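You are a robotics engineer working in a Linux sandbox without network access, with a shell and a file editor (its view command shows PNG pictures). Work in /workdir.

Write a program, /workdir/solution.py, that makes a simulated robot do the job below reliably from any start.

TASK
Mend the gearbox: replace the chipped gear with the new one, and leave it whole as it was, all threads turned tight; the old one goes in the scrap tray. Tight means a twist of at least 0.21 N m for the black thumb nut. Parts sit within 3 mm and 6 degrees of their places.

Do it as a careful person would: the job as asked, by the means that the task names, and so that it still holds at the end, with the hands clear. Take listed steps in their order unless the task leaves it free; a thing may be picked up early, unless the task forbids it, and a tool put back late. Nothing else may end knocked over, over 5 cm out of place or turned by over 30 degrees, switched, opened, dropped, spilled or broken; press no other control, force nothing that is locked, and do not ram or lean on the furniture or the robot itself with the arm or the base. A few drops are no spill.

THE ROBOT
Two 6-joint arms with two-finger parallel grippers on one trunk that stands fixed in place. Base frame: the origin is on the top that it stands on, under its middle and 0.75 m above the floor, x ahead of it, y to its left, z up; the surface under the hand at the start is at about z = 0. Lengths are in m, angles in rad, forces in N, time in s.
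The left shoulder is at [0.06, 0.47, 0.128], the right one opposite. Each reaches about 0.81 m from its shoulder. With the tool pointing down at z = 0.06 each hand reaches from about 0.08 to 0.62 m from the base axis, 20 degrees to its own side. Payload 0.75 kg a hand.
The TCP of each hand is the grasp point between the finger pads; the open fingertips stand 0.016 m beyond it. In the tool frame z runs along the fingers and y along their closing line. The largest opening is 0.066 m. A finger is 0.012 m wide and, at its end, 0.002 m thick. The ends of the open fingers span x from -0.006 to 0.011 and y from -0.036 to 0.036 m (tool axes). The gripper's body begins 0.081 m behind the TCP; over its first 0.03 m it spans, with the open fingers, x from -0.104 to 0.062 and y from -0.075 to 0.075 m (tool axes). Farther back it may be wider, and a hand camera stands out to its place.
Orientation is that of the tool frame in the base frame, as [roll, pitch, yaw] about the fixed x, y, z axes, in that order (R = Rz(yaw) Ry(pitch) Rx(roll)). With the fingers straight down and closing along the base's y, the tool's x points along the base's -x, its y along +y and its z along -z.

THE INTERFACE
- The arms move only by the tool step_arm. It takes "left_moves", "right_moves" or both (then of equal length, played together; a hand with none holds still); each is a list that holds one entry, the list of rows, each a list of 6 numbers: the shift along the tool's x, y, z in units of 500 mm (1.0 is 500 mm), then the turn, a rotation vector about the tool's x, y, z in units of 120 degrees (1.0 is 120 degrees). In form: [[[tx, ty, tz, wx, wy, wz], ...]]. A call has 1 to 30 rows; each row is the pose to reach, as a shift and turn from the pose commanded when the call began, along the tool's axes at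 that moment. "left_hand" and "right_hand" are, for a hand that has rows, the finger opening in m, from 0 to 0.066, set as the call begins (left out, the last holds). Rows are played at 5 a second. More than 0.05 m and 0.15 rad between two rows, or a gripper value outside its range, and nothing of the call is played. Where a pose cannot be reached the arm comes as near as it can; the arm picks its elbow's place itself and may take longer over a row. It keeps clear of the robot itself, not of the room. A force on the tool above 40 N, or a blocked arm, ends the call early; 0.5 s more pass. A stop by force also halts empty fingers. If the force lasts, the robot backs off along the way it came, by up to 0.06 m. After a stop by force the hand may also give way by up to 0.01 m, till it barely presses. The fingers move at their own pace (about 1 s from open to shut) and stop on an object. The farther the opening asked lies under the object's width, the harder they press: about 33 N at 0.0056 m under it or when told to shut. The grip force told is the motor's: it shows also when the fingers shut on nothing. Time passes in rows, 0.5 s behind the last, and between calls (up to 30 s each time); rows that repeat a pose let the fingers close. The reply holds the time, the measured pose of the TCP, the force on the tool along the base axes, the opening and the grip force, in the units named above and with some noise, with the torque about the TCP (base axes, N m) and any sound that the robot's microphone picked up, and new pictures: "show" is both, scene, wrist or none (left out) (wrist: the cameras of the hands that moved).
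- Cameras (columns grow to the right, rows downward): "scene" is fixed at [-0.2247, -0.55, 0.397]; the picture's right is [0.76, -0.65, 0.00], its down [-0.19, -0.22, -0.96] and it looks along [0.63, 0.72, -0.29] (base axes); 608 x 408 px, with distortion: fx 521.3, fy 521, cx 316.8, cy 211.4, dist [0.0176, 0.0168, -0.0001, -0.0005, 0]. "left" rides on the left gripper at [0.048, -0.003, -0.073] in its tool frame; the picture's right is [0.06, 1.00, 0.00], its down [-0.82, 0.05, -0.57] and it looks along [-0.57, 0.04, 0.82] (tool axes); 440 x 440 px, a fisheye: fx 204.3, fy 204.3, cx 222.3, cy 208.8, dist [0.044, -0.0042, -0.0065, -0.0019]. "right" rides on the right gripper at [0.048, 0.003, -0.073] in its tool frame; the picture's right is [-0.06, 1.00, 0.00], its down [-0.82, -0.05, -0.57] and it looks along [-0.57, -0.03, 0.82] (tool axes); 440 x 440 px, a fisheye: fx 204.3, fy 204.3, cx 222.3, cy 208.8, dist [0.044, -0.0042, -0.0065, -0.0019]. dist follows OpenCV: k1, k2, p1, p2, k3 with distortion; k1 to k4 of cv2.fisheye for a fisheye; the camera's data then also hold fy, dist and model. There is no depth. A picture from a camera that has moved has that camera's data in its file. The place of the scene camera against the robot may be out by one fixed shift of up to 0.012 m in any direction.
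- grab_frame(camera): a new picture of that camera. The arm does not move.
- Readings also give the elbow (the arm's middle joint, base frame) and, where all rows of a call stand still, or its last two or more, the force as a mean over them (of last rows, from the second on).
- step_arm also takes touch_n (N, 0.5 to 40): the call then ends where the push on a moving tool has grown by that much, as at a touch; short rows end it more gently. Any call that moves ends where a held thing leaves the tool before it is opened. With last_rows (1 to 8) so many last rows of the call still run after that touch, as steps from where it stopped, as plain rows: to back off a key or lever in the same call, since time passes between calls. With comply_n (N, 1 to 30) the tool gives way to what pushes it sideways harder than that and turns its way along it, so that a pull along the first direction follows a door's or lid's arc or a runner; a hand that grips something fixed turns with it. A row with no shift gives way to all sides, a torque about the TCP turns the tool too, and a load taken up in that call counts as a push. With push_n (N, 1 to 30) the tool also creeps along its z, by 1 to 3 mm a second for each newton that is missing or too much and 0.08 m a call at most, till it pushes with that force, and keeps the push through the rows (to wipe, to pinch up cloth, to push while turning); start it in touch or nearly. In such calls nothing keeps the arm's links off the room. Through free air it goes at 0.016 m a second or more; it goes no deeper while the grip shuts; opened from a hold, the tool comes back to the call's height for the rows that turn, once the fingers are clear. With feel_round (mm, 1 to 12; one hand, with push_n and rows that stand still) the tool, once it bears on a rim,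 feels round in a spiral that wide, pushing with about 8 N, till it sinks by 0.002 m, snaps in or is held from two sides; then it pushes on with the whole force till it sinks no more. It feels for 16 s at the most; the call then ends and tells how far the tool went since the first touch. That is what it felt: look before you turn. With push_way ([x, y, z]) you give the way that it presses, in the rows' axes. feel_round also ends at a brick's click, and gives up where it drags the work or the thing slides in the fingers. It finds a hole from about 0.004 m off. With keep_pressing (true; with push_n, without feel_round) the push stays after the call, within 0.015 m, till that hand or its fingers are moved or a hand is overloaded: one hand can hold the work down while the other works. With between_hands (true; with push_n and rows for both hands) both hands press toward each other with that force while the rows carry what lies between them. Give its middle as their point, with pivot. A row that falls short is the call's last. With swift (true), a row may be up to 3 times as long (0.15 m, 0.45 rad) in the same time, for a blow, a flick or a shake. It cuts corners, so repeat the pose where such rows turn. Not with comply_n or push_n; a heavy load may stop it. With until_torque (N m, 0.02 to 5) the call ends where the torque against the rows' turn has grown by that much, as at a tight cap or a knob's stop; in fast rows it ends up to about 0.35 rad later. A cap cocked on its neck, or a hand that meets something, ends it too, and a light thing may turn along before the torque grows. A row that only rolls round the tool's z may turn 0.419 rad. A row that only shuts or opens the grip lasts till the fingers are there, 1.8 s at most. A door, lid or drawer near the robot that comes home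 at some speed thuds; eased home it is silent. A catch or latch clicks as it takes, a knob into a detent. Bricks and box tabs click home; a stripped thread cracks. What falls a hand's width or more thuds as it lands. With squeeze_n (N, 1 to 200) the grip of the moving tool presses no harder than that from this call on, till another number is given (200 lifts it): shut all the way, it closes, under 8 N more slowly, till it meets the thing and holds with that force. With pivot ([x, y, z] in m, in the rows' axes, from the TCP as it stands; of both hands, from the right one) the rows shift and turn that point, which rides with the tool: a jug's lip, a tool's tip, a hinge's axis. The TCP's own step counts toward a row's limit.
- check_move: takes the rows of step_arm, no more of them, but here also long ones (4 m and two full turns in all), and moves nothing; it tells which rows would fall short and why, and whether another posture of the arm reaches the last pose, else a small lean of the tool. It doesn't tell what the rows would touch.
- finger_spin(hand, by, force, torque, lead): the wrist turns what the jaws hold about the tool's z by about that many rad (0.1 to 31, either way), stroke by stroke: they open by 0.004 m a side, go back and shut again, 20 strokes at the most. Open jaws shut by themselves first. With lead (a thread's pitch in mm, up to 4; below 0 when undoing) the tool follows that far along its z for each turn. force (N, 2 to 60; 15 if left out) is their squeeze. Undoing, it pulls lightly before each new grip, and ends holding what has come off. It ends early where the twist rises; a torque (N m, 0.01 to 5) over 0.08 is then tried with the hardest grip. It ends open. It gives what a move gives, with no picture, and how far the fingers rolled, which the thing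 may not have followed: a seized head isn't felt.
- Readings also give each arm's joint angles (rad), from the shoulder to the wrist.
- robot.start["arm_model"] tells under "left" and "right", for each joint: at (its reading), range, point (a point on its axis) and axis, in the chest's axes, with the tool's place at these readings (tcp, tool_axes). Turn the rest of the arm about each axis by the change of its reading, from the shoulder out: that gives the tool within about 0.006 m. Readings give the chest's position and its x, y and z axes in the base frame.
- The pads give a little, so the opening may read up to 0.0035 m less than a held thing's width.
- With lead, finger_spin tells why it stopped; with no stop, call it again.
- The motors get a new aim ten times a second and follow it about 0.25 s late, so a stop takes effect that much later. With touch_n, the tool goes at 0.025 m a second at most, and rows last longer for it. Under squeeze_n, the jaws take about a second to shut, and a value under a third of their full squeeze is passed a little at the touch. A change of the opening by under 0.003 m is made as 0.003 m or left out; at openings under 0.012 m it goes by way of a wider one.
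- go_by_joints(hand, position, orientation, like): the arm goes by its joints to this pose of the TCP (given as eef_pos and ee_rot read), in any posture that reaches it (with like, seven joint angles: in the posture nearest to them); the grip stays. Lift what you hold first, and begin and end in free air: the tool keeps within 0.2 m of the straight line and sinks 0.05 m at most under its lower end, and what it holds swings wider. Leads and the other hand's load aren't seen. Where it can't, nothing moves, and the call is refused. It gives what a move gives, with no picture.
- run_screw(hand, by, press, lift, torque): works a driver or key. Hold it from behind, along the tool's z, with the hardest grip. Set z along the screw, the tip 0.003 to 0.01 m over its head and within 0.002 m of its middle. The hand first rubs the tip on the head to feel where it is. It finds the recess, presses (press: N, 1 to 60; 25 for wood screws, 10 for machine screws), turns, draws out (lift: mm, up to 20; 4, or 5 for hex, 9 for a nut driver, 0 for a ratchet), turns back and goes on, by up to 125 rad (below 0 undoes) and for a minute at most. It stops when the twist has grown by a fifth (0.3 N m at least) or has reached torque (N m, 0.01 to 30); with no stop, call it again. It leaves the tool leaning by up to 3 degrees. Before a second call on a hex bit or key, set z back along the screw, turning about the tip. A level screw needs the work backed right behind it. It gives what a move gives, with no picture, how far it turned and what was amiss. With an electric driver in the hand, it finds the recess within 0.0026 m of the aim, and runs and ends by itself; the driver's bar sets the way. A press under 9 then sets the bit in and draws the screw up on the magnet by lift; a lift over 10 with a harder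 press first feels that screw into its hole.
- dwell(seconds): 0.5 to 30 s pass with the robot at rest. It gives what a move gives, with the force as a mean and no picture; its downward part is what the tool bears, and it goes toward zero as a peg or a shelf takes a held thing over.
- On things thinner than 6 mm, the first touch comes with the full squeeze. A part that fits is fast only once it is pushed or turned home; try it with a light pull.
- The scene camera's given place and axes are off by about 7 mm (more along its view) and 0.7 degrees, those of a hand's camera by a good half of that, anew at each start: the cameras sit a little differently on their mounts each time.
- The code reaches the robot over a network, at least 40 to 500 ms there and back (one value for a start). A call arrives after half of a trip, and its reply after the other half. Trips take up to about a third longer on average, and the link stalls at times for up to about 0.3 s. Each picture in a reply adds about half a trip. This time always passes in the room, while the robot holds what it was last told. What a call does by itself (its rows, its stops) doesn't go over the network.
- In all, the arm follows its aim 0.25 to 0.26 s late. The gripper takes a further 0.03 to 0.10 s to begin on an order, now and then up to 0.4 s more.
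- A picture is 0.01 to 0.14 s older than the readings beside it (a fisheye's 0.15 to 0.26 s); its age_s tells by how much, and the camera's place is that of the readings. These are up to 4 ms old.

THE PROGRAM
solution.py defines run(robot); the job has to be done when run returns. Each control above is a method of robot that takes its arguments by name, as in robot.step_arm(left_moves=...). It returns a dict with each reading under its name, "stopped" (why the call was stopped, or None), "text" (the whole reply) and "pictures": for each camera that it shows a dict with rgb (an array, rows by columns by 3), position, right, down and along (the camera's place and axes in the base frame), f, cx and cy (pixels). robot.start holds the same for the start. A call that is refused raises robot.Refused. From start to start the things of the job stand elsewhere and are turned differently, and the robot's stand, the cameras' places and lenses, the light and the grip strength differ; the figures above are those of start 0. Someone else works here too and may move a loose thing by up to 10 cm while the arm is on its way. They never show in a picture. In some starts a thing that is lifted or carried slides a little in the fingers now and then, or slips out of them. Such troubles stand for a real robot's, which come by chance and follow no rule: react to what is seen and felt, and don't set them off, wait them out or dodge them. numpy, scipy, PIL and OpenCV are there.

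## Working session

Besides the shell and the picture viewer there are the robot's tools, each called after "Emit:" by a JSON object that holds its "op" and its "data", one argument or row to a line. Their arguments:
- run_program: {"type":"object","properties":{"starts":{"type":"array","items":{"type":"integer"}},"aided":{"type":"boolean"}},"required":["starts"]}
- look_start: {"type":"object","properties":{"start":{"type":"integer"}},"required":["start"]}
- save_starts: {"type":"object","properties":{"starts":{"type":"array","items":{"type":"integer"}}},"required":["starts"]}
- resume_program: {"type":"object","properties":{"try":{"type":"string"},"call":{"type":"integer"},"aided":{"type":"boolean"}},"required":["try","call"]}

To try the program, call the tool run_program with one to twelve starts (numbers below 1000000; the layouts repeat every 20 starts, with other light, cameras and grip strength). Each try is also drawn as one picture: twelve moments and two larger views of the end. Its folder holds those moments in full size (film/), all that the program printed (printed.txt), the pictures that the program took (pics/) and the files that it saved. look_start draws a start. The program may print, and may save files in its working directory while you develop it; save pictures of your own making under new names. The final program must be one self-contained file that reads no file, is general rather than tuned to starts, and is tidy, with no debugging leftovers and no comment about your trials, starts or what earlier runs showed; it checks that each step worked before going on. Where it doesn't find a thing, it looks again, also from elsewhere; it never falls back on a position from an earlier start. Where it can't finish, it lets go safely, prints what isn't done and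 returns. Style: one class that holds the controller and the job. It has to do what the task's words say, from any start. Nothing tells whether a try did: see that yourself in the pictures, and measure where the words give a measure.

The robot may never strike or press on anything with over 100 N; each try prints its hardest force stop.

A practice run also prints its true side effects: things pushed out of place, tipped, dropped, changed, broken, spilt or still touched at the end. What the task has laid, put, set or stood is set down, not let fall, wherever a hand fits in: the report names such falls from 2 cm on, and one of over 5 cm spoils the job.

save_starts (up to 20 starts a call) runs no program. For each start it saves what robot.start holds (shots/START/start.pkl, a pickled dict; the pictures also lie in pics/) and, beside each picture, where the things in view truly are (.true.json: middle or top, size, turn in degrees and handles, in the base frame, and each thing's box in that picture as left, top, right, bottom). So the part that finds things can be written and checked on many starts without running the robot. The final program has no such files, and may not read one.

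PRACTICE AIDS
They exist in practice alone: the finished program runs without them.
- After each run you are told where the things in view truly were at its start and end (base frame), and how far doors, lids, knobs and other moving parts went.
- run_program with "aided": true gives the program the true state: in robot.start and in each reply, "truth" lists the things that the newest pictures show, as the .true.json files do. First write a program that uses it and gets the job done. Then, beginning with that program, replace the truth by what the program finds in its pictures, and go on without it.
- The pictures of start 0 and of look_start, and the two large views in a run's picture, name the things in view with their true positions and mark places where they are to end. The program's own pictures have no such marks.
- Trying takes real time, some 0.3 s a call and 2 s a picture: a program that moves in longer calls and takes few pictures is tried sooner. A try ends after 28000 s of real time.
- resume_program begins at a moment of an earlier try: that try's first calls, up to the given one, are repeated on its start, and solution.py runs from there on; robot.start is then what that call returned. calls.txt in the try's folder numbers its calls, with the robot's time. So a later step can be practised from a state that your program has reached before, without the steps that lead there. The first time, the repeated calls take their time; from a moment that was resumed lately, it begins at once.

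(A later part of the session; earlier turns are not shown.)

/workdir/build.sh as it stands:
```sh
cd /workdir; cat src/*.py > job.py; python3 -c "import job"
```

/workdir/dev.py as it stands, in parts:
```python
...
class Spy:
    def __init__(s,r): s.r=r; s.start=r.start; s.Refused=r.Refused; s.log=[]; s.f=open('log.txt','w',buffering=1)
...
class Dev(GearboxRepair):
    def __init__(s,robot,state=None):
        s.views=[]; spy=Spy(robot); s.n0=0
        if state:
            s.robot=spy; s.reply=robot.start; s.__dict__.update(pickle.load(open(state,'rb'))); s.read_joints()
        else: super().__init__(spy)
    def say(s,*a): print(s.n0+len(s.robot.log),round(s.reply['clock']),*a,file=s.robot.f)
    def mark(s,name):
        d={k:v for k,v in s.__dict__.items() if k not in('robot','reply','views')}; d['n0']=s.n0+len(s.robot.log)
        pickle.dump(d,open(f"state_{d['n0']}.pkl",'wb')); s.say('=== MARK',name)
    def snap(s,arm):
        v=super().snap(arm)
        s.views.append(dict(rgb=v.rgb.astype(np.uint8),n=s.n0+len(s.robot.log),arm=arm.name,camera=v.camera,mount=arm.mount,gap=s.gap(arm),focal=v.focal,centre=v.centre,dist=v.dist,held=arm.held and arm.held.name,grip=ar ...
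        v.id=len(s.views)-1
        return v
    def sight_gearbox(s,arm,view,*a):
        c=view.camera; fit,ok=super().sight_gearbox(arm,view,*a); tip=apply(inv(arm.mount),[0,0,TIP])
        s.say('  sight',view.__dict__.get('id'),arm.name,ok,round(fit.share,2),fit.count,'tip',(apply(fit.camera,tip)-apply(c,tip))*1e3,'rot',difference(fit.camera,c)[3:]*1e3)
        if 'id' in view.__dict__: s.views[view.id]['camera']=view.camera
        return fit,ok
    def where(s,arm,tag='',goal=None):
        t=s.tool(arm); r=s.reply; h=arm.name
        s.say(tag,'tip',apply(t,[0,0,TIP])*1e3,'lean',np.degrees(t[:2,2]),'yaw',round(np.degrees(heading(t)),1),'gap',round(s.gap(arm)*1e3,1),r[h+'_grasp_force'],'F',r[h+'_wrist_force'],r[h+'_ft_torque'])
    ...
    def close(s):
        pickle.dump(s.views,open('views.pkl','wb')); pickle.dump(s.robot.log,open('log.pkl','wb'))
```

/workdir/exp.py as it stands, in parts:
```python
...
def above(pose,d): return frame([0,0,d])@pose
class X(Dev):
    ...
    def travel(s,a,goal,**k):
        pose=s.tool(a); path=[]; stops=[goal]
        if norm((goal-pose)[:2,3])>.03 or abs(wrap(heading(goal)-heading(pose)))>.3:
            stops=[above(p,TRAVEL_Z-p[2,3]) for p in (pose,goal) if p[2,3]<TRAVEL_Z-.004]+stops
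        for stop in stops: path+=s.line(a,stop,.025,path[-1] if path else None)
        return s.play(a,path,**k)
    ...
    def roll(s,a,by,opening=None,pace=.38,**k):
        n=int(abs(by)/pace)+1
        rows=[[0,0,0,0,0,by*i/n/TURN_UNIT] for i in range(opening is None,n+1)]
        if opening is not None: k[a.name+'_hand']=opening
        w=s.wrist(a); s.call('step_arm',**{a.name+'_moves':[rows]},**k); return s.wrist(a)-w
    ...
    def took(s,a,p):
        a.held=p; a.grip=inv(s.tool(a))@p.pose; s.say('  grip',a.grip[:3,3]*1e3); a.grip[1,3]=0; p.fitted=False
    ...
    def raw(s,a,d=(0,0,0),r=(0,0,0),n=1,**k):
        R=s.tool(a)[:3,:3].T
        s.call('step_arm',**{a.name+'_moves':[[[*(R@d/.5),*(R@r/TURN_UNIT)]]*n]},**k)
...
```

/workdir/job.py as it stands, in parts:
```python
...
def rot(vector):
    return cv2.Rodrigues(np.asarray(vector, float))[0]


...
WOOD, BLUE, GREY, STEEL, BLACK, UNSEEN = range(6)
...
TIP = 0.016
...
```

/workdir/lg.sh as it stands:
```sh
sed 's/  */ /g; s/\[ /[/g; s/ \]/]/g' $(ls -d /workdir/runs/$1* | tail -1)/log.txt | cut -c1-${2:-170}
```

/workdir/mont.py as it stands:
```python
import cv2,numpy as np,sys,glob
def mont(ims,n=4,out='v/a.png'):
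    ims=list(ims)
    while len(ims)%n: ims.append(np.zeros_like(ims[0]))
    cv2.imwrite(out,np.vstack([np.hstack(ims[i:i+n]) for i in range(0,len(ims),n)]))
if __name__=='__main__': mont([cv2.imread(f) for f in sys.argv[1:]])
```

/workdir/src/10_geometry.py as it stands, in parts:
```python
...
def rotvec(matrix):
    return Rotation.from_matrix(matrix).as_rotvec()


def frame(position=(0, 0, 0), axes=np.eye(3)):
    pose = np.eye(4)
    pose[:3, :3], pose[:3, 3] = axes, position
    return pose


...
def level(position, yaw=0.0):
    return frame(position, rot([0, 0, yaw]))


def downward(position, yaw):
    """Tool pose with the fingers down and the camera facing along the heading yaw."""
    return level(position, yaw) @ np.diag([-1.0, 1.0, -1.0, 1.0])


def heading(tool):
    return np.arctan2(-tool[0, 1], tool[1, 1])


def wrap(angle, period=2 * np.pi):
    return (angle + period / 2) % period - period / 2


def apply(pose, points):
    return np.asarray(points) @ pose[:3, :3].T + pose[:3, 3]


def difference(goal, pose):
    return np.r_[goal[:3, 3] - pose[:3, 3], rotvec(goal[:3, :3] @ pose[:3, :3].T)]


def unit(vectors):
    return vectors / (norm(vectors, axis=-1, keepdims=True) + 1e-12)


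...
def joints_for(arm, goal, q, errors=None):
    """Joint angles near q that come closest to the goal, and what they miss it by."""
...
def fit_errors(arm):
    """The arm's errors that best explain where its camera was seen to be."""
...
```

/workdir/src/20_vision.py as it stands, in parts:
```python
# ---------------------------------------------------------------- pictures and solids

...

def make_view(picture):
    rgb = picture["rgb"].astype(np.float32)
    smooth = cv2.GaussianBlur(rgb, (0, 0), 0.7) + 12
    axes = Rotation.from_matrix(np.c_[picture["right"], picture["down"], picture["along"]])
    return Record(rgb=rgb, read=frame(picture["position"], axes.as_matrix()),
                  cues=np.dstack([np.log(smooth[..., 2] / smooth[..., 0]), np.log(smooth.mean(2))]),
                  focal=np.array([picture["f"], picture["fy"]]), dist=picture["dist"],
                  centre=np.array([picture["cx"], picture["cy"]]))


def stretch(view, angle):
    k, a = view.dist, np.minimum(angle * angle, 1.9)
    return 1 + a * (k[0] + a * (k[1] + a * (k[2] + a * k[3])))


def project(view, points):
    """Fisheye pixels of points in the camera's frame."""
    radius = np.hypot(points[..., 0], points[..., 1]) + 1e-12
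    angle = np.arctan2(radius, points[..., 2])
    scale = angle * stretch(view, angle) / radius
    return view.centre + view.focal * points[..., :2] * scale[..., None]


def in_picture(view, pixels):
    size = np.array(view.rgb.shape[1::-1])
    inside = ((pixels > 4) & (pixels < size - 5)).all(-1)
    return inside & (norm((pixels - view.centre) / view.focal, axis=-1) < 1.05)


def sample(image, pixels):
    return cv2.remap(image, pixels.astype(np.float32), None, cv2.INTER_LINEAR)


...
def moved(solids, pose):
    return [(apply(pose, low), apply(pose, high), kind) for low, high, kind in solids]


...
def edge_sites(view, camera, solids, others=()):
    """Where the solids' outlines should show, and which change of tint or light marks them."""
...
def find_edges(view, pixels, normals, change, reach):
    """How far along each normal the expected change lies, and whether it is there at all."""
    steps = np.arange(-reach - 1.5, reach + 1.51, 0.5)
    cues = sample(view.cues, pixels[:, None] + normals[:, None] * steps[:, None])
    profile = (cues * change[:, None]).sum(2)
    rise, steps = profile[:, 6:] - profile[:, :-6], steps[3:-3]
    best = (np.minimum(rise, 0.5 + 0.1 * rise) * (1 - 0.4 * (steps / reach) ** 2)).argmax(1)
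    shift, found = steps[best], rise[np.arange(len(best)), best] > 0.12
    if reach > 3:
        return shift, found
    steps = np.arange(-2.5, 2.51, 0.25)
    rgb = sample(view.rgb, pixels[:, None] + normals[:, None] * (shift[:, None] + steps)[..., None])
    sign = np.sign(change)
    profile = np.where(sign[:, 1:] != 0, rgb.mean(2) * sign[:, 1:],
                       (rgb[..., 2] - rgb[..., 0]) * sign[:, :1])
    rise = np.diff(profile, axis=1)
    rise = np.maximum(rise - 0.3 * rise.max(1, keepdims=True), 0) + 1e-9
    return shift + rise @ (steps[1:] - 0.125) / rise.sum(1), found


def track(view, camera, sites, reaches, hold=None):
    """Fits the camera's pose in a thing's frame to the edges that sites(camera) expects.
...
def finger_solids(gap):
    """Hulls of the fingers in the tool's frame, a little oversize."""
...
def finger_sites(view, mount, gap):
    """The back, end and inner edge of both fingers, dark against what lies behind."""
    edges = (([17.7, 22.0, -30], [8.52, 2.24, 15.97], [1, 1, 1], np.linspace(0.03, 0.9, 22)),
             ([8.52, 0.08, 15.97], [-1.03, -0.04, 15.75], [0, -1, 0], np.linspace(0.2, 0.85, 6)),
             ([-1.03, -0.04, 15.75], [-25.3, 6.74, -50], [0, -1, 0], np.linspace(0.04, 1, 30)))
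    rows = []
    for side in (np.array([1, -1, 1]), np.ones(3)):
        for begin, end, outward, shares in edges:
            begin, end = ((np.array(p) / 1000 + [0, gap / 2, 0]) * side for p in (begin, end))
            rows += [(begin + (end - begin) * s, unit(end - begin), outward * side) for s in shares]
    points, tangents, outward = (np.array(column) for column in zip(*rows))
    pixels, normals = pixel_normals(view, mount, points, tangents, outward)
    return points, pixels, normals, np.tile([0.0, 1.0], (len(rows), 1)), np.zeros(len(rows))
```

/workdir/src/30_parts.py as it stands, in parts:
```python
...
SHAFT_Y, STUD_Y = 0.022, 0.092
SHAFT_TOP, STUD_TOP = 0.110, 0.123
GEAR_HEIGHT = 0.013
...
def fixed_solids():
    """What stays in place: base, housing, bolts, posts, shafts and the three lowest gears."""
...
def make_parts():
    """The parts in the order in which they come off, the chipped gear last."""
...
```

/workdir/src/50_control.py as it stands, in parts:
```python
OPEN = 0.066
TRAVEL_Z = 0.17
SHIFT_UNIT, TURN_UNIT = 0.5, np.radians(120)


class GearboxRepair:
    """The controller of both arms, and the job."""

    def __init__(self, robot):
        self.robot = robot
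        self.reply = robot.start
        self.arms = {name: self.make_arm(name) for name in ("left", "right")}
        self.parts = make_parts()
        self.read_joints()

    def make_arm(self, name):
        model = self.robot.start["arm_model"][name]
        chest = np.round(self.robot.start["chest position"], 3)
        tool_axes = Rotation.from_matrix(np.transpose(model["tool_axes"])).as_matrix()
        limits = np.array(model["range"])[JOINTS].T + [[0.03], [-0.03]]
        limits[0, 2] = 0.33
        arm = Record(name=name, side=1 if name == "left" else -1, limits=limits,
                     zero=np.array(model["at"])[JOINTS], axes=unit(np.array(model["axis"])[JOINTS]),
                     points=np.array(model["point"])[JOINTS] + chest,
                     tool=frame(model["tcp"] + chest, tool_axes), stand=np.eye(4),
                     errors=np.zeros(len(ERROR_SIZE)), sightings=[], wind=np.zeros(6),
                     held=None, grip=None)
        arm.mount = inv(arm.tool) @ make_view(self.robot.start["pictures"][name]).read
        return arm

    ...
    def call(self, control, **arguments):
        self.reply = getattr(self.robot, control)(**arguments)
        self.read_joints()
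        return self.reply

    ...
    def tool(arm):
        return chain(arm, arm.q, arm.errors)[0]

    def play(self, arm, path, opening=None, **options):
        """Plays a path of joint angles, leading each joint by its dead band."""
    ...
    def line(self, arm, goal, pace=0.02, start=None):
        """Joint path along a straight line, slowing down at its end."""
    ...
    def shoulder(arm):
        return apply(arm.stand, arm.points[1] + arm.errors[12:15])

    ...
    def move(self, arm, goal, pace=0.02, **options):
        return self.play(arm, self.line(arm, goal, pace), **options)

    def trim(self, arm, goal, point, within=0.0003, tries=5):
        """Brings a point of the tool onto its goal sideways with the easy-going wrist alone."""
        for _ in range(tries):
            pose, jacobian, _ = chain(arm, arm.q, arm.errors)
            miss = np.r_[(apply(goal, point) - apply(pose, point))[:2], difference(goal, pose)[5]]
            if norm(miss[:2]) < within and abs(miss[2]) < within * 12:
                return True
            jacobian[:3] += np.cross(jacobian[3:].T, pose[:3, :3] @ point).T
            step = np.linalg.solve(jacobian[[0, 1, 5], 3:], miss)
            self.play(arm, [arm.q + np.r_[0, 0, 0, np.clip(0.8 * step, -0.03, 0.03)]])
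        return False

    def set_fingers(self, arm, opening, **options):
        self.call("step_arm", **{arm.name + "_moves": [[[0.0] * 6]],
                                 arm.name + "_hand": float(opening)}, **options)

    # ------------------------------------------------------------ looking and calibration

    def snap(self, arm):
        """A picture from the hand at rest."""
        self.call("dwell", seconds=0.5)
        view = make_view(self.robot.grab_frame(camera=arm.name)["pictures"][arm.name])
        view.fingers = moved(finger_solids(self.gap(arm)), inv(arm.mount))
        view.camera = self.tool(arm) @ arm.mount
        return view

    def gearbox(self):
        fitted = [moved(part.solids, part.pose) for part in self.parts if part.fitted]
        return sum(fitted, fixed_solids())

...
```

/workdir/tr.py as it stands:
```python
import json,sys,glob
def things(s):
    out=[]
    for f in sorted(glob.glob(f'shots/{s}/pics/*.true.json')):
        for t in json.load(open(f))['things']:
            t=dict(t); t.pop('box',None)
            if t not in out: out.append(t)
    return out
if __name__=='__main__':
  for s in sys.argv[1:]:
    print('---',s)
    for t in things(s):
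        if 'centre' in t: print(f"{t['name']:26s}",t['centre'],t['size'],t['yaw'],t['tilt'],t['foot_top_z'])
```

```bash
cd /workdir
cat > solution.py <<'EOF'
import sys; sys.path.insert(0,'/workdir')
from exp import *
def run(robot):
    s=X(robot,'/workdir/runs/006_start9/state_243.pkl'); s.n0=255; D=[]
    try:
        a=s.arms['left']; p=s.parts[5]
        s.took(a,p); T=s.tool(a)
        s.move(a,above(T,.07),.006); c=np.zeros(3)
        def rec(): D.append((c.copy(),s.tool(a),a.q,s.reply['left_wrist_force'],s.reply['left_ft_torque'],s.reply['clock']))
        rec()
        for d,n in [((0,0,0),4),((0,0,-1.5),20),((0,0,0),3),((0,0,1.5),18),((0,0,0),3),((0,0,-6),1),((.7,0,0),10),((-.7,0,0),14),((0,.7,0),10),((0,-.7,0),14),((0,0,0),3)]:
            for i in range(n): s.raw(a,np.array(d)*1e-3); c+=d; rec()
    finally: s.close(); pickle.dump(D,open('D.pkl','wb'))
EOF
```

```text
(no output)
```

Emit:
{"op": "resume_program", "data": {
  "try": "006_start9",
  "call": 255
}}

```text
start 9: the program ran to its end; ended at 640 s after 101 calls; force stops 0; side effects: gear right4 is still touched; picture: runs/009_start9/film.png
truly, at the start (base frame, m): twenty-eight-tooth gear middle [0.29, -0.002, 0.043], turned 96.0 degrees; sixteen-tooth gear middle [0.29, 0.042, 0.043], turned -90.0 degrees; new gear middle [0.464, 0.286, 0.007], turned -129.0 degrees; nineteen-tooth gear middle [0.29, 0.042, 0.056], turned -90.0 degrees; twenty-two-tooth gear middle [0.29, -0.002, 0.069], turned 98.0 degrees; twenty-two-tooth gear middle [0.29, 0.042, 0.069], turned -90.0 degrees; nineteen-tooth gear middle [0.29, -0.002, 0.082], turned 99.0 degrees; hub gear middle [0.29, 0.042, 0.088], turned -90.0 degrees; bronze collar middle [0.29, -0.002, 0.095],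 turned -90.0 degrees; end plate middle [0.29, 0.02, 0.106], turned -90.0 degrees; black thumb nut middle [0.29, 0.112, 0.118], turned -90.0 degrees; black thumb nut middle [0.29, -0.072, 0.118], turned -90.0 degrees; chipped gear middle [0.29, -0.002, 0.056], turned 97.0 degrees; scrap tray top [0.366, -0.236, 0.004], turned -77.0 degrees; scrap tray middle [0.366, -0.236, 0.016], turned -77.0 degrees; packing card middle [0.36, 0.28, 0.003], turned -87.0 degrees
truly, at the end (base frame, m): twenty-eight-tooth gear middle [0.29, -0.002, 0.043], turned 96.0 degrees; sixteen-tooth gear middle [0.29, 0.042, 0.043], turned -90.0 degrees; new gear middle [0.464, 0.286, 0.007], turned -129.0 degrees; nineteen-tooth gear middle [0.29, 0.042, 0.056], turned -90.0 degrees; twenty-two-tooth gear middle [0.29, -0.002, 0.069], turned 98.0 degrees; twenty-two-tooth gear middle [0.29, 0.042, 0.069], turned -90.0 degrees; nineteen-tooth gear middle [0.289, -0.003, 0.124], turned 101.0 degrees; hub gear middle [0.342, 0.396, 0.013], turned -90.0 degrees; bronze collar middle [0.192, 0.279, 0.006], turned -89.0 degrees; end plate middle [0.258, 0.311, 0.005], turned -91.0 degrees; black thumb nut middle [0.181, 0.221, 0.008], turned -154.0 degrees; black thumb nut middle [0.208, -0.201, 0.008], turned -104.0 degrees; chipped gear middle [0.29, -0.002, 0.056], turned 97.0 degrees; scrap tray top [0.366, -0.236, 0.004], turned -77.0 degrees; scrap tray middle [0.366, -0.236, 0.016], turned -77.0 degrees; leaflet middle [0.597, 0.003, 0.133], turned -93.0 degrees
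```

```bash
cd /workdir && python3 -c "import matplotlib; print(matplotlib.__version__)"; cat > plot.py <<'EOF'
import cv2,numpy as np
def panel(series,title,w=700,h=230):
    im=np.full((h,w,3),255,np.uint8); S=[np.asarray(s,float) for s in series]; lo=min(s.min() for s in S); hi=max(s.max() for s in S)+1e-9
    Y=lambda v:(h-10-(v-lo)/(hi-lo)*(h-30))
    for s,c in zip(S,[(200,0,0),(0,0,220),(0,150,0),(0,0,0),(200,0,200),(0,150,200)]):
        P=np.c_[45+np.arange(len(s))*(w-50)/len(s),Y(s)].astype(np.int32); cv2.polylines(im,[P],False,c,1,cv2.LINE_AA)
        for p in P: cv2.circle(im,tuple(map(int,p)),1,c,-1)
    for v in np.linspace(lo,hi,5): cv2.putText(im,f'{v:.3g}',(0,int(Y(v))+4),0,.38,(0,0,0)); cv2.line(im,(42,int(Y(v))),(w,int(Y(v))),(220,220,220))
    cv2.putText(im,title,(60,13),0,.45,(0,0,0)); return im
EOF
cat > a7.py <<'EOF'
from dev import *
from plot import panel; from mont import mont
D=pickle.load(open(glob.glob('runs/009*')[0]+'/D.pkl','rb')); a=pickle.load(open('runs/006_start9/state_243.pkl','rb'))['arms']['left']
c=np.array([d[0] for d in D]); P=np.array([d[1][:3,3] for d in D])*1e3; P-=P[0]; q=np.array([d[2] for d in D]); F=np.array([d[3] for d in D])
qc=np.array([joints_for(a,frame(x*1e-3)@D[0][1],q[0],a.errors)[0] for x in c])
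mont([panel([c[:,i],P[:,i]],'xyz'[i]) for i in range(3)]+[panel(F.T,'F')]+[panel([(qc-q[0])[:,j]*1e3,(q-q[0])[:,j]*1e3],f'J{j+1}') for j in range(6)],2)
EOF
python3 a7.py
```

```text
Traceback (most recent call last):
  File "<string>", line 1, in <module>
    import matplotlib; print(matplotlib.__version__)
    ^^^^^^^^^^^^^^^^^
ModuleNotFoundError: No module named 'matplotlib'
```

View /workdir/v/a.png

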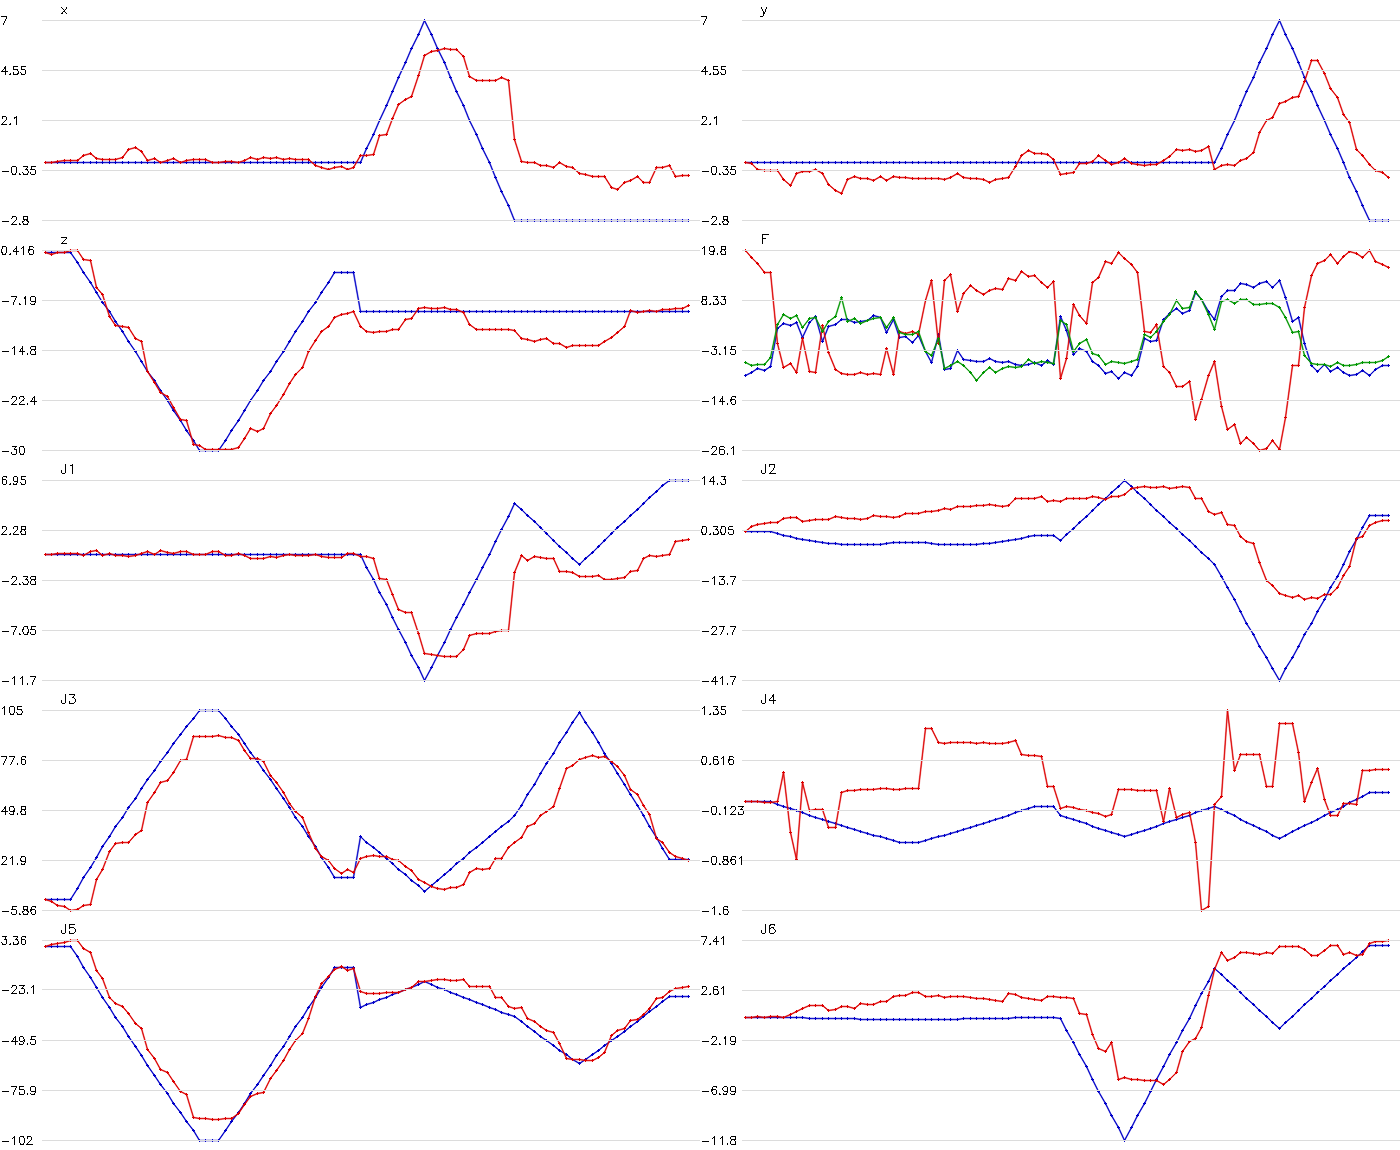

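```bash
cd /workdir
cat > off.py <<'EOF'
"""offline helpers"""
from dev import *
from mont import mont
_c={}
def views(run):
    if run not in _c: _c[run]=pickle.load(open(sorted(glob.glob('/workdir/runs/'+run+'*'))[-1]+'/views.pkl','rb'))
    return _c[run]
def load(run,i):
    d=views(run)[i]
    v=make_view(dict(rgb=d['rgb'],right=[1,0,0],down=[0,1,0],along=[0,0,1],position=[0,0,0],f=d['focal'][0],fy=d['focal'][1],cx=d['centre'][0],cy=d['centre'][1],dist=d['dist']))
    v.camera=d['camera']; v.fingers=moved(finger_solids(d['gap']),inv(d['mount'])); v.d=d; v.tool=v.camera@inv(d['mount']); return v
def rect(v,pose,half=.032,n=384):
    g=(np.arange(n)-(n-1)/2)*2*half/n; P=np.dstack([*np.meshgrid(g,-g),np.zeros((n,n))])
    im=cv2.remap(v.rgb,project(v,apply(inv(v.camera)@pose,P)).astype(np.float32),None,cv2.INTER_CUBIC)
    return (255*np.clip(im/255,0,1)**.6).astype(np.uint8)[...,::-1].copy()
EOF
cat > a8.py <<'EOF'
from off import *
ims=[]
for run,i,k,h in [('006',3,0,.0144),('006',4,0,.0144),('006',18,3,.012),('006',19,3,.012),('006',23,4,.0125),('006',24,4,.0125),('006',23,4,.025),('007',6,5,.0125),('006',25,5,.0125),('006',25,6,.0125),('006',14,2,.01),('006',14,2,.01)]:
    v=load(run,i); P=v.d['parts'][k][1]
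    if not v.d['held'] and P[2,3]<.02: P=P.copy(); P[2,3]=0
    y={10:-.022,11:-.085}.get(len(ims),0)
    ims.append(rect(v,P@frame([0,y,h])))
mont(ims)
EOF
python3 a8.py
```

```text
(no output)
```

View /workdir/v/a.png

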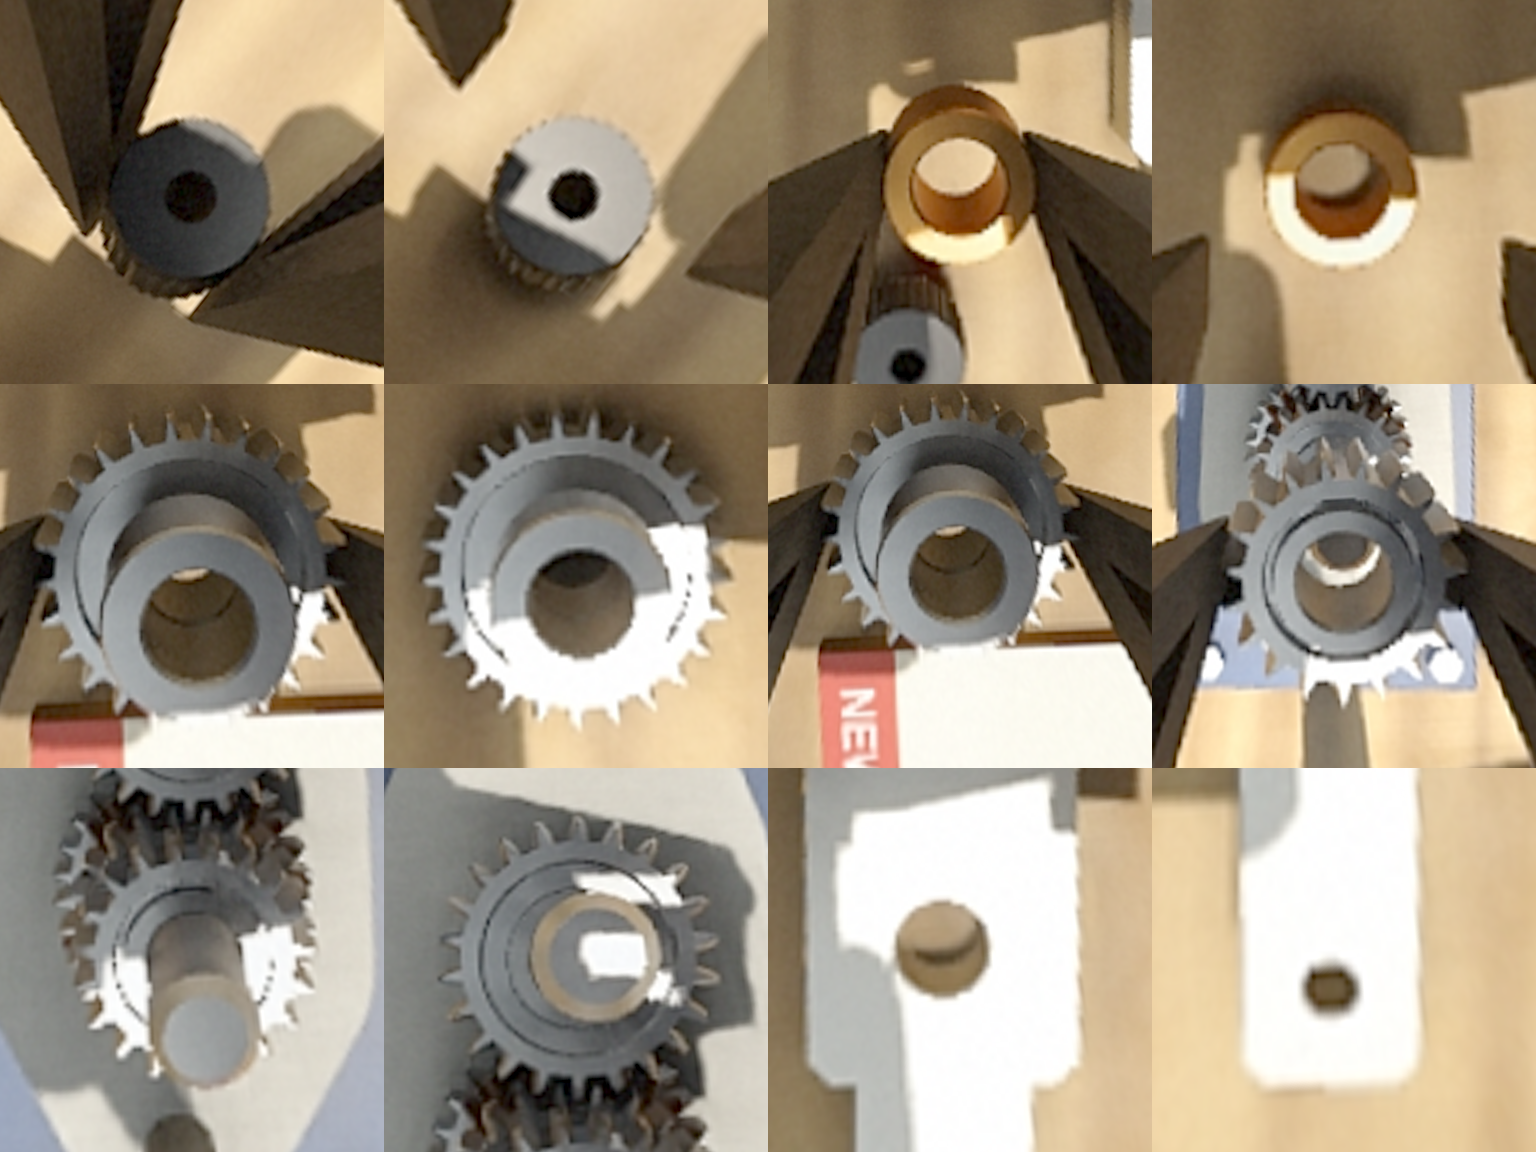

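```bash
cd /workdir
python3 - <<'EOF'
from tr import things
import numpy as np
for s in range(20):
    T={t['name']:t for t in things(s) if 'centre' in t}; g=T['end plate']['centre']; c=T['chipped gear']['centre']; n=T.get('new gear',{}).get('centre'); t=T['scrap tray']['centre']; l=T.get('leaflet')
    print(s,g[:2],'chip',round(c[1]-g[1],3),c[2],'new',n,n and round(np.hypot(n[0]-.06,n[1]-.47),3),T.get('new gear',{}).get('tilt'),'tray',t[:2],round(np.hypot(t[0]-.06,t[1]+.47),3),'leaf',l and (l['centre'][:2],l['yaw']))
EOF
python3 - <<'EOF'
import re
p='/workdir/src/20_vision.py'; s=open(p).read()
old=s[s.index('def make_view'):s.index('def stretch')]
new='''def make_view(picture):
    """A picture with its lens, and as cues each pixel's blueness, lightness and greenness."""
    rgb = picture["rgb"].astype(np.float32)
    smooth = cv2.GaussianBlur(rgb, (0, 0), 0.7) + 12
    red, green, blue = cv2.split(np.log(smooth))
    axes = Rotation.from_matrix(np.c_[picture["right"], picture["down"], picture["along"]])
    return Record(rgb=rgb, read=frame(picture["position"], axes.as_matrix()),
                  cues=np.dstack([blue - red, np.log(smooth.mean(2)), green - (red + blue) / 2]),
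                  focal=np.array([picture["f"], picture["fy"]]), dist=picture["dist"],
                  centre=np.array([picture["cx"], picture["cy"]]))


'''
s=s.replace(old,new).replace("profile = (cues * change[:, None]).sum(2)","profile = (cues[..., :2] * change[:, None]).sum(2)")
s+='''def open_pixels(view, solids):
    """Mask of the picture without what the solids, given in the camera's frame, cover."""
    grid = np.dstack(np.meshgrid(*map(np.arange, view.rgb.shape[1::-1])))
    mask = in_picture(view, grid).astype(np.uint8)
    for low, high, _ in solids:
        quads = np.stack([low, np.roll(low, 1, 0), np.roll(high, 1, 0), high], 1)
        for face in [low, high, *quads]:
            if face[:, 2].min() > 0:
                rim = np.linspace(face, np.roll(face, -1, 0), 8, axis=1).reshape(-1, 3)
                cv2.fillPoly(mask, [np.rint(project(view, rim)).astype(np.int32)], 0)
    return mask


# ---------------------------------------------------------------- the table from above

CELL = 0.004
CELLS = np.dstack(np.meshgrid(np.arange(-0.48, 0.6, CELL), np.arange(-0.72, 0.72, CELL)))


def from_above(view, height):
    """Per cell of the table: blueness and greenness against the wood, and whether it shows."""
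    points = np.dstack([CELLS, np.full(CELLS.shape[:2], height)])
    pixels = project(view, apply(inv(view.camera), points))
    steepness = unit(view.camera[:3, 3] - points)[..., 2]
    shown = (sample(view.open, pixels) > 0) & (steepness > 0.5)
    cues = sample(view.cues, pixels)[..., ::2]
    near = cues[shown]
    cues -= np.median(near[near[:, 0] < np.percentile(near[:, 0], 70)], axis=0)
    return cues[..., 0], cues[..., 1], shown


def find_base(view):
    """Rough pose of the gearbox from its blue base."""
    blueness, _, shown = from_above(view, 0.012)
    blueness = np.where(shown, np.clip(blueness, 0, 1.2), 0.4).astype(np.float32)
    grid = np.dstack(np.meshgrid(*[np.arange(-45, 46) * CELL] * 2))
    options = []
    for yaw in np.radians(np.arange(-88, 89, 4)):
        outside = (np.abs(grid @ rot([0, 0, yaw])[:2, :2]) - [0.065, 0.135]).max(2)
        zones = [(outside > low) & (outside <= high) for low, high in ((-1, 0), (-0.02, 0), (0, 0.025))]
        kernel = sum(weight * zone / zone.sum() for weight, zone in zip((0.5, 1, -1.3), zones))
        _, score, _, (column, row) = cv2.minMaxLoc(cv2.filter2D(blueness, -1, kernel))
        options.append((score, level([*CELLS[row, column], 0], yaw)))
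    return max(options, key=lambda option: option[0])[1]


'''
s=s.replace("np.zeros(len(rows))\n\ndef open_pixels","np.zeros(len(rows))\n\n\ndef open_pixels")
open(p,'w').write(s)
EOF
sed -i 's/SHAFT_TOP, STUD_TOP = 0.110, 0.123/SHAFT_TOP, STUD_TOP = 0.113, 0.123/' src/30_parts.py; sh build.sh
cat > a9.py <<'EOF'
from off import *
from tr import things
ims=[]
class Rb: pass
for st in range(20):
    r=Rb(); r.start=pickle.load(open(f'shots/{st}/start.pkl','rb')); s=GearboxRepair(r); g=[t for t in things(st) if t['name']=='end plate'][0]['centre']; out=[st]
    for a in s.arms.values():
        v=make_view(r.start['pictures'][a.name]); v.fingers=moved(finger_solids(.066),inv(a.mount)); v.camera=v.read; v.open=open_pixels(v,v.fingers)
        B=find_base(v); S=s.gearbox(); sh=[]
        for flip in (0,np.pi):
            fit=track(v,inv(B@level([0,0,0],flip))@v.camera,lambda c:edge_sites(v,c,S),(14,10,8,5,3,2.5)); sh.append((round(float(fit.share),2),fit.count))
        out+=[(B[:2,3]-g[:2])*1e3,round(np.degrees(rotvec(B[:3,:3])[2])),sh]
        if st<4: ims.append((v.rgb[...,::-1]*(.5+.5*v.open[...,None])+60*(1-v.open[...,None])).astype(np.uint8)[::2,::2])
    print(*out)
mont(ims)
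EOF
python3 a9.py
```

```text
0 [0.34, 0.12] chip -0.022 0.056 new [0.405, 0.36, 0.011] 0.362 12 tray [0.326, -0.2] 0.379 leaf None
1 [0.24, 0.12] chip -0.022 0.056 new [0.382, 0.426, 0.013] 0.325 0 tray [0.313, -0.222] 0.354 leaf ([0.544, 0.088], -95.0)
2 [0.29, 0.07] chip -0.022 0.056 new [0.12, 0.203, 0.007] 0.274 0 tray [0.306, -0.206] 0.361 leaf ([0.539, 0.107], -88.0)
3 [0.34, 0.12] chip -0.022 0.056 new [0.437, 0.167, 0.007] 0.484 0 tray [0.458, -0.18] 0.492 leaf ([0.588, 0.253], -89.0)
4 [0.24, 0.12] chip -0.022 0.056 new [0.171, 0.322, 0.007] 0.185 0 tray [0.237, -0.159] 0.358 leaf ([0.53, 0.069], -90.0)
5 [0.34, 0.07] chip -0.022 0.056 new [0.422, 0.474, 0.007] 0.362 0 tray [0.472, -0.25] 0.467 leaf ([0.615, 0.074], -92.0)
6 [0.34, 0.12] chip -0.022 0.056 new [0.465, 0.114, 0.007] 0.539 0 tray [0.362, -0.224] 0.39 leaf ([0.622, 0.079], -92.0)
7 [0.34, 0.02] chip -0.022 0.056 new [0.425, 0.304, 0.013] 0.401 0 tray [0.426, -0.235] 0.435 leaf None
8 [0.29, 0.02] chip -0.022 0.056 new [0.532, 0.22, 0.007] 0.534 0 tray [0.295, -0.272] 0.307 leaf ([0.576, -0.07], -88.0)
9 [0.29, 0.02] chip -0.022 0.056 new [0.464, 0.286, 0.007] 0.444 0 tray [0.366, -0.236] 0.385 leaf None
10 [0.34, 0.12] chip -0.022 0.056 new [0.217, 0.25, 0.007] 0.27 0 tray [0.305, -0.158] 0.397 leaf None
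0 [ 0. -4.] 0 [(0.95, 292), (0.82, 292)] [  8. -16.] 0 [(0.99, 199), (0.85, 197)]
1 [-12.   4.] 0 [(0.97, 254), (0.8, 257)] [   8. -840.] -88 [(0.27, 199), (0.26, 207)]
2 [ 2. 14.] 0 [(0.95, 386), (0.78, 387)] [ 2. -6.] -4 [(0.97, 333), (0.8, 333)]
3 [-16.  16.] 0 [(0.98, 280), (0.86, 296)] [0. 0.] 0 [(1.0, 213), (0.89, 212)]
4 [  0. -28.] 4 [(0.95, 324), (0.78, 324)] [-8.  0.] 0 [(0.96, 296), (0.78, 299)]
5 [ -4. -14.] 0 [(0.88, 371), (0.77, 373)] [-16.   2.] 0 [(0.98, 237), (0.88, 235)]
6 [-8. 12.] 4 [(0.97, 269), (0.83, 270)] [-12.  20.] -4 [(0.99, 224), (0.89, 226)]
7 [12.  0.] -4 [(0.98, 291), (0.84, 294)] [ -8. -12.] 4 [(0.96, 309), (0.87, 290)]
8 [-10.  -4.] 0 [(0.96, 394), (0.77, 392)] [ -2. -16.] 0 [(1.0, 342), (0.81, 347)]
9 [10.  8.] 0 [(0.98, 384), (0.81, 381)] [14.  4.] -4 [(0.98, 332), (0.81, 332)]
10 [-12. -16.] 0 [(0.95, 246), (0.84, 246)] [ 0. 12.] 0 [(0.99, 226), (0.86, 226)]
11 [ 0. 16.] 0 [(0.98, 291), (0.81, 298)] [ 0. 16.] 4 [(0.99, 299), (0.79, 298)]
12 [-4.  8.] 4 [(0.99, 387), (0.78, 384)] [ -8. -12.] 4 [(1.0, 166), (0.82, 168)]
13 [ 4. 20.] -4 [(0.93, 273), (0.8, 274)] [4. 0.] -4 [(0.96, 200), (0.85, 202)]
14 [-12. -14.] 0 [(0.98, 324), (0.85, 325)] [  8. -22.] 4 [(1.0, 262), (0.88, 261)]
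15 [-20. -10.] 4 [(0.98, 329), (0.86, 319)] [-20. -14.] 0 [(0.98, 311), (0.87, 302)]
16 [ 8. -4.] -4 [(0.95, 296), (0.82, 292)] [-32.  12.] 4 [(0.95, 277), (0.87, 278)]
17 [4. 6.] -4 [(0.99, 269), (0.85, 267)] [ 0. -2.] 0 [(0.99, 230), (0.9, 226)]
18 [-12. -12.] 0 [(0.92, 341), (0.76, 351)] [  0. -20.] 0 [(0.96, 247), (0.86, 246)]
19 [16.  8.] 0 [(0.95, 251), (0.82, 250)] [-12.  -4.] 0 [(1.0, 239), (0.88, 241)]Traceback (most recent call last):
  File "<stdin>", line 4, in <module>
KeyError: 'scrap tray'
```

View /workdir/v/a.png

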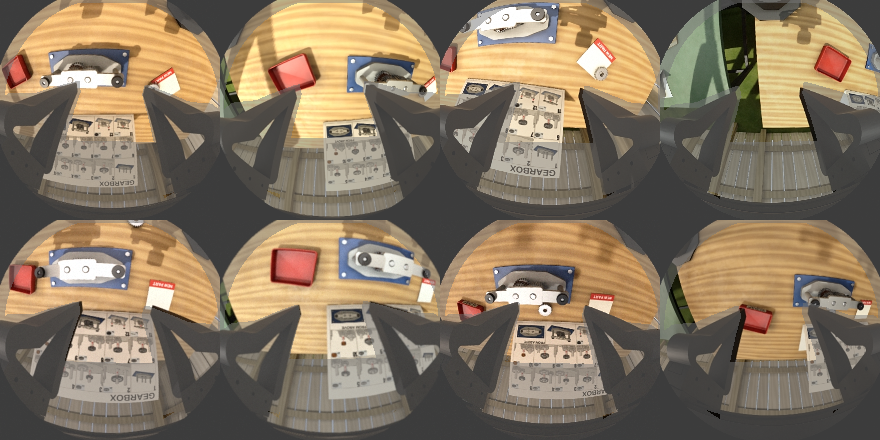

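```bash
cd /workdir && python3 - <<'EOF'
p='/workdir/src/10_geometry.py'; s=open(p).read()
s=s.replace('''def heading(tool):''','''def above(pose, height):
    return frame([0, 0, height]) @ pose


def heading(tool):''')
open(p,'w').write(s)
p='/workdir/src/50_control.py'; s=open(p).read()
s=s[:s.index('    # ------------------------------------------------------------ looking and calibration')]
s=s.replace('''    def trim(self''','''    def travel(self, arm, goal, **options):
        """Goes to the goal, by way of a height that clears the gearbox if it is far."""
        pose, path, stops = self.tool(arm), [], [goal]
        if norm((goal - pose)[:2, 3]) > 0.03 or abs(wrap(heading(goal) - heading(pose))) > 0.3:
            stops[:0] = [above(end, TRAVEL_Z - end[2, 3]) for end in (pose, goal)
                         if end[2, 3] < TRAVEL_Z - 0.012]
        for stop in stops:
            path += self.line(arm, self.within_reach(arm, stop), 0.025, path[-1] if path else None)
        return self.play(arm, path, **options)

    def within_reach(self, arm, pose):
        """The pose, drawn towards the shoulder as far as needed."""
        way = pose[:3, 3] - self.shoulder(arm)
        limit = np.interp(pose[2, 3], *REACH)
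        return frame(way * [1, 1, 0] * min(0, limit / norm(way[:2]) - 1)) @ pose

    def rest(self, arm):
        self.travel(arm, arm.stand @ downward([0.26, arm.side * 0.45, 0.25], -arm.side * 0.5))

    def trim(self''')
s=s.replace("TRAVEL_Z = 0.17\n","TRAVEL_Z = 0.17\nREACH = ([0.02, 0.13, 0.17, 0.25], [0.595, 0.565, 0.55, 0.5])  # by height, from the shoulder\n")
s=s.replace("wind=np.zeros(6),\n                     held=None","wind=np.zeros(6),\n                     strain=np.zeros(6), held=None")
open(p,'w').write(s)
EOF
cat > src/55_calibration.py <<'EOF'
    # ------------------------------------------------------------ looking and calibration

    def snap(self, arm):
        """A picture from the hand at rest."""
        self.call("dwell", seconds=0.5)
        view = make_view(self.robot.grab_frame(camera=arm.name)["pictures"][arm.name])
        view.fingers = moved(finger_solids(self.gap(arm)), inv(arm.mount))
        load = moved(arm.held.solids, inv(arm.mount) @ arm.grip) if arm.held else []
        view.load = [(low, high, UNSEEN) for low, high, _ in load]
        view.open = open_pixels(view, view.fingers + view.load)
        view.camera = self.tool(arm) @ arm.mount
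        return view

    def track_gearbox(self, view, camera, reaches):
        solids = sum((moved(part.solids, part.pose) for part in self.parts if part.fitted),
                     fixed_solids())
        return track(view, camera, lambda c: edge_sites(view, c, solids, moved(view.load, c)), reaches)

    def look(self, arm, reaches=(5, 3, 2.5)):
        """A picture; where it shows the gearbox, it also refines the arm's calibration."""
        view = self.snap(arm)
        fit = self.track_gearbox(view, view.camera, reaches)
        if fit.share > 0.75 and fit.count > 150:
            self.add_sighting(arm, fit)
            view.camera = self.tool(arm) @ arm.mount
        return view

    @staticmethod
    def add_sighting(arm, fit):
        lever = np.eye(6)
        lever[:3, 3:] = np.cross(np.eye(3), fit.camera[:3, 3]).T
        spread = 0.5 * lever @ inv(fit.information) @ lever.T
        spread += np.diag(np.square([0.0002] * 3 + [0.0008] * 3))
        arm.sightings.append((arm.q, fit.camera, inv(spread)))
        del arm.sightings[12:-30]
        arm.errors = fit_errors(arm)

    def find_mount(self, arm):
        """Finds where the camera sits on the hand from the fingers against the table."""
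        for x, y in ((0.28, 0.35), (0.24, 0.25), (0.32, 0.45), (0.2, 0.15)):
            self.travel(arm, downward([x, arm.side * y, 0.2], -arm.side * 1.2), opening=OPEN)
            view, gap = self.snap(arm), self.gap(arm)
            fit = track(view, arm.mount, lambda mount: finger_sites(view, mount, gap),
                        (20, 10, 5, 2.5, 2.5), hold=[0.006] * 3 + [0.008] * 3)
            if fit.share > 0.8:
                arm.mount = fit.camera
                return
        raise Trouble(f"the {arm.name} camera does not show its fingers")

    def find_gearbox(self, arm):
        for x, y, yaw in ((0.28, 0.17, -1.57), (0.27, 0.05, -1), (0.3, 0.3, 0), (0.2, 0, -1.57)):
            self.travel(arm, downward([x, arm.side * y, 0.22], arm.side * yaw))
            view = self.snap(arm)
            base = find_base(view)
            fit = max((self.track_gearbox(view, inv(base @ level([0, 0, 0], flip)) @ view.camera,
                                          (14, 10, 8, 5, 3, 2.5)) for flip in (0, np.pi)),
                      key=lambda option: option.share)
            if fit.share > 0.8 and fit.count > 200:
                seen = fit.camera @ inv(view.camera)
                stand = level([0, 0, 0], rotvec(seen[:3, :3])[2])
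                arm.stand = frame((fit.camera - stand @ view.camera)[:3, 3] * [1, 1, 0]) @ stand
                self.add_sighting(arm, fit)
                return
        raise Trouble("the gearbox is not to be seen")

    def calibrate(self, arm):
        """Learns the arm's errors by viewing the gearbox from many sides."""
        self.find_mount(arm)
        self.find_gearbox(arm)
        for x, y, yaw in ((0, 0.1, -2.3), (-0.05, 0.03, -1.3), (0.01, 0, -1.57), (-0.02, 0, -0.6),
                          (0, 0.1, 0), (0, 0, 0.8), (0, 0, 1.5), (-0.02, -0.05, 0)):
            self.travel(arm, downward([x, y * arm.side, 0.165], yaw * arm.side))
            rough = len(arm.sightings) < 3
            self.views.append(self.look(arm, (20, 14) * rough + (8, 5, 3, 2.5)))
        if len(arm.sightings) < 5:
            raise Trouble(f"the {arm.name} arm could not be calibrated")

    def survey(self, arm):
        """Views the arm's side of the table."""
        for x, y in ((0.17, 0.12), (0.36, 0.12), (0.37, 0.27), (0.22, 0.27), (0.37, 0.43)):
            goal = arm.stand @ downward([x, arm.side * y, 0.18], -arm.side * np.pi / 2)
            goal[0, 3] = min(goal[0, 3], 0.07)
            self.travel(arm, goal)
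            self.views.append(self.look(arm))

EOF
python3 - <<'EOF'
p='/workdir/src/50_control.py'; s=open(p).read()
s=s.replace('''class GearboxRepair:''','''Trouble = RuntimeError


class GearboxRepair:''').replace("        self.parts = make_parts()\n","        self.parts = make_parts()\n        self.views = []\n")
open(p,'w').write(s)
p='/workdir/dev.py'; s=open(p).read()
old=s[s.index('    def sight_gearbox'):s.index('    def where')]
s=s.replace(old,'''    def track_gearbox(s,view,c,r):
        fit=super().track_gearbox(view,c,r); tip=apply(inv(s.arms[view.arm].mount),[0,0,TIP])
        s.say('  sight',view.id,view.arm,round(fit.share,2),fit.count,'tip',(apply(fit.camera,tip)-apply(c,tip))*1e3,'rot',difference(fit.camera,c)[3:]*1e3)
        return fit
    def look(s,arm,*a):
        v=super().look(arm,*a); s.views_[v.id]['camera']=v.camera; return v
''').replace("s.views=[]","s.views_=[]").replace("s.views.append","s.views_.append").replace("v.id=len(s.views)-1","v.id=len(s.views_)-1; v.arm=arm.name").replace("pickle.dump(s.views,","pickle.dump(s.views_,").replace("'reply','views')","'reply','views_')")
s=s.replace("        else: super().__init__(spy)\n","""        else:
            super().__init__(spy)
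            if 'truth' in robot.start: s.g=np.array([t for t in robot.start['truth'] if t['name']=='end plate'][0]['centre'])*[1,1,0]; spy.truth=robot.start['truth']
""").replace("stand=arm.stand))","stand=arm.stand,q=arm.q,g=s.__dict__.get('g')))")
open(p,'w').write(s)
EOF
sh build.sh; python3 - <<'EOF'
from dev import *
a=pickle.load(open('runs/006_start9/state_243.pkl','rb'))['arms']['left']
for z in (.02,.06,.13,.17,.22,.25):
    q=a.zero.copy(); ok=[]
    for r in list(np.arange(.3,.7,.003)):
        q,m=joints_for(a,downward([.06+r,.47,z],0),q)
        if m<1e-4: ok.append(r)
    q=a.zero.copy()
    for r in list(np.arange(.3,.03,-.003)):
        q,m=joints_for(a,downward([.06+r,.47,z],0),q)
        if m<1e-4: ok.append(r)
    print(z,round(min(ok),3),round(max(ok),3))
EOF
cat > solution.py <<'EOF'
import sys; sys.path.insert(0,'/workdir')
from dev import *
def run(robot):
    s=Dev(robot)
    try:
        L,R=s.arms['left'],s.arms['right']; s.rest(L)
        for a in (R,L):
            s.calibrate(a); s.survey(a)
            if a is R: s.rest(a)
        s.mark('surveyed')
        t=[t for v in s.views_ for t in v['truth'] if t['name']=='new gear'][-1]; c=np.array(t['centre'])-s.g
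        for z in (.15,.1,.062):
            s.travel(L,downward([c[0]-.02*(z>.09),c[1],z],-np.pi/2)); s.look(L)
    finally: s.close()
EOF
```

```text
0.02 0.033 0.597
0.06 0.033 0.588
0.13 0.033 0.567
0.17 0.033 0.552
0.22 0.033 0.528
0.25 0.033 0.51
```

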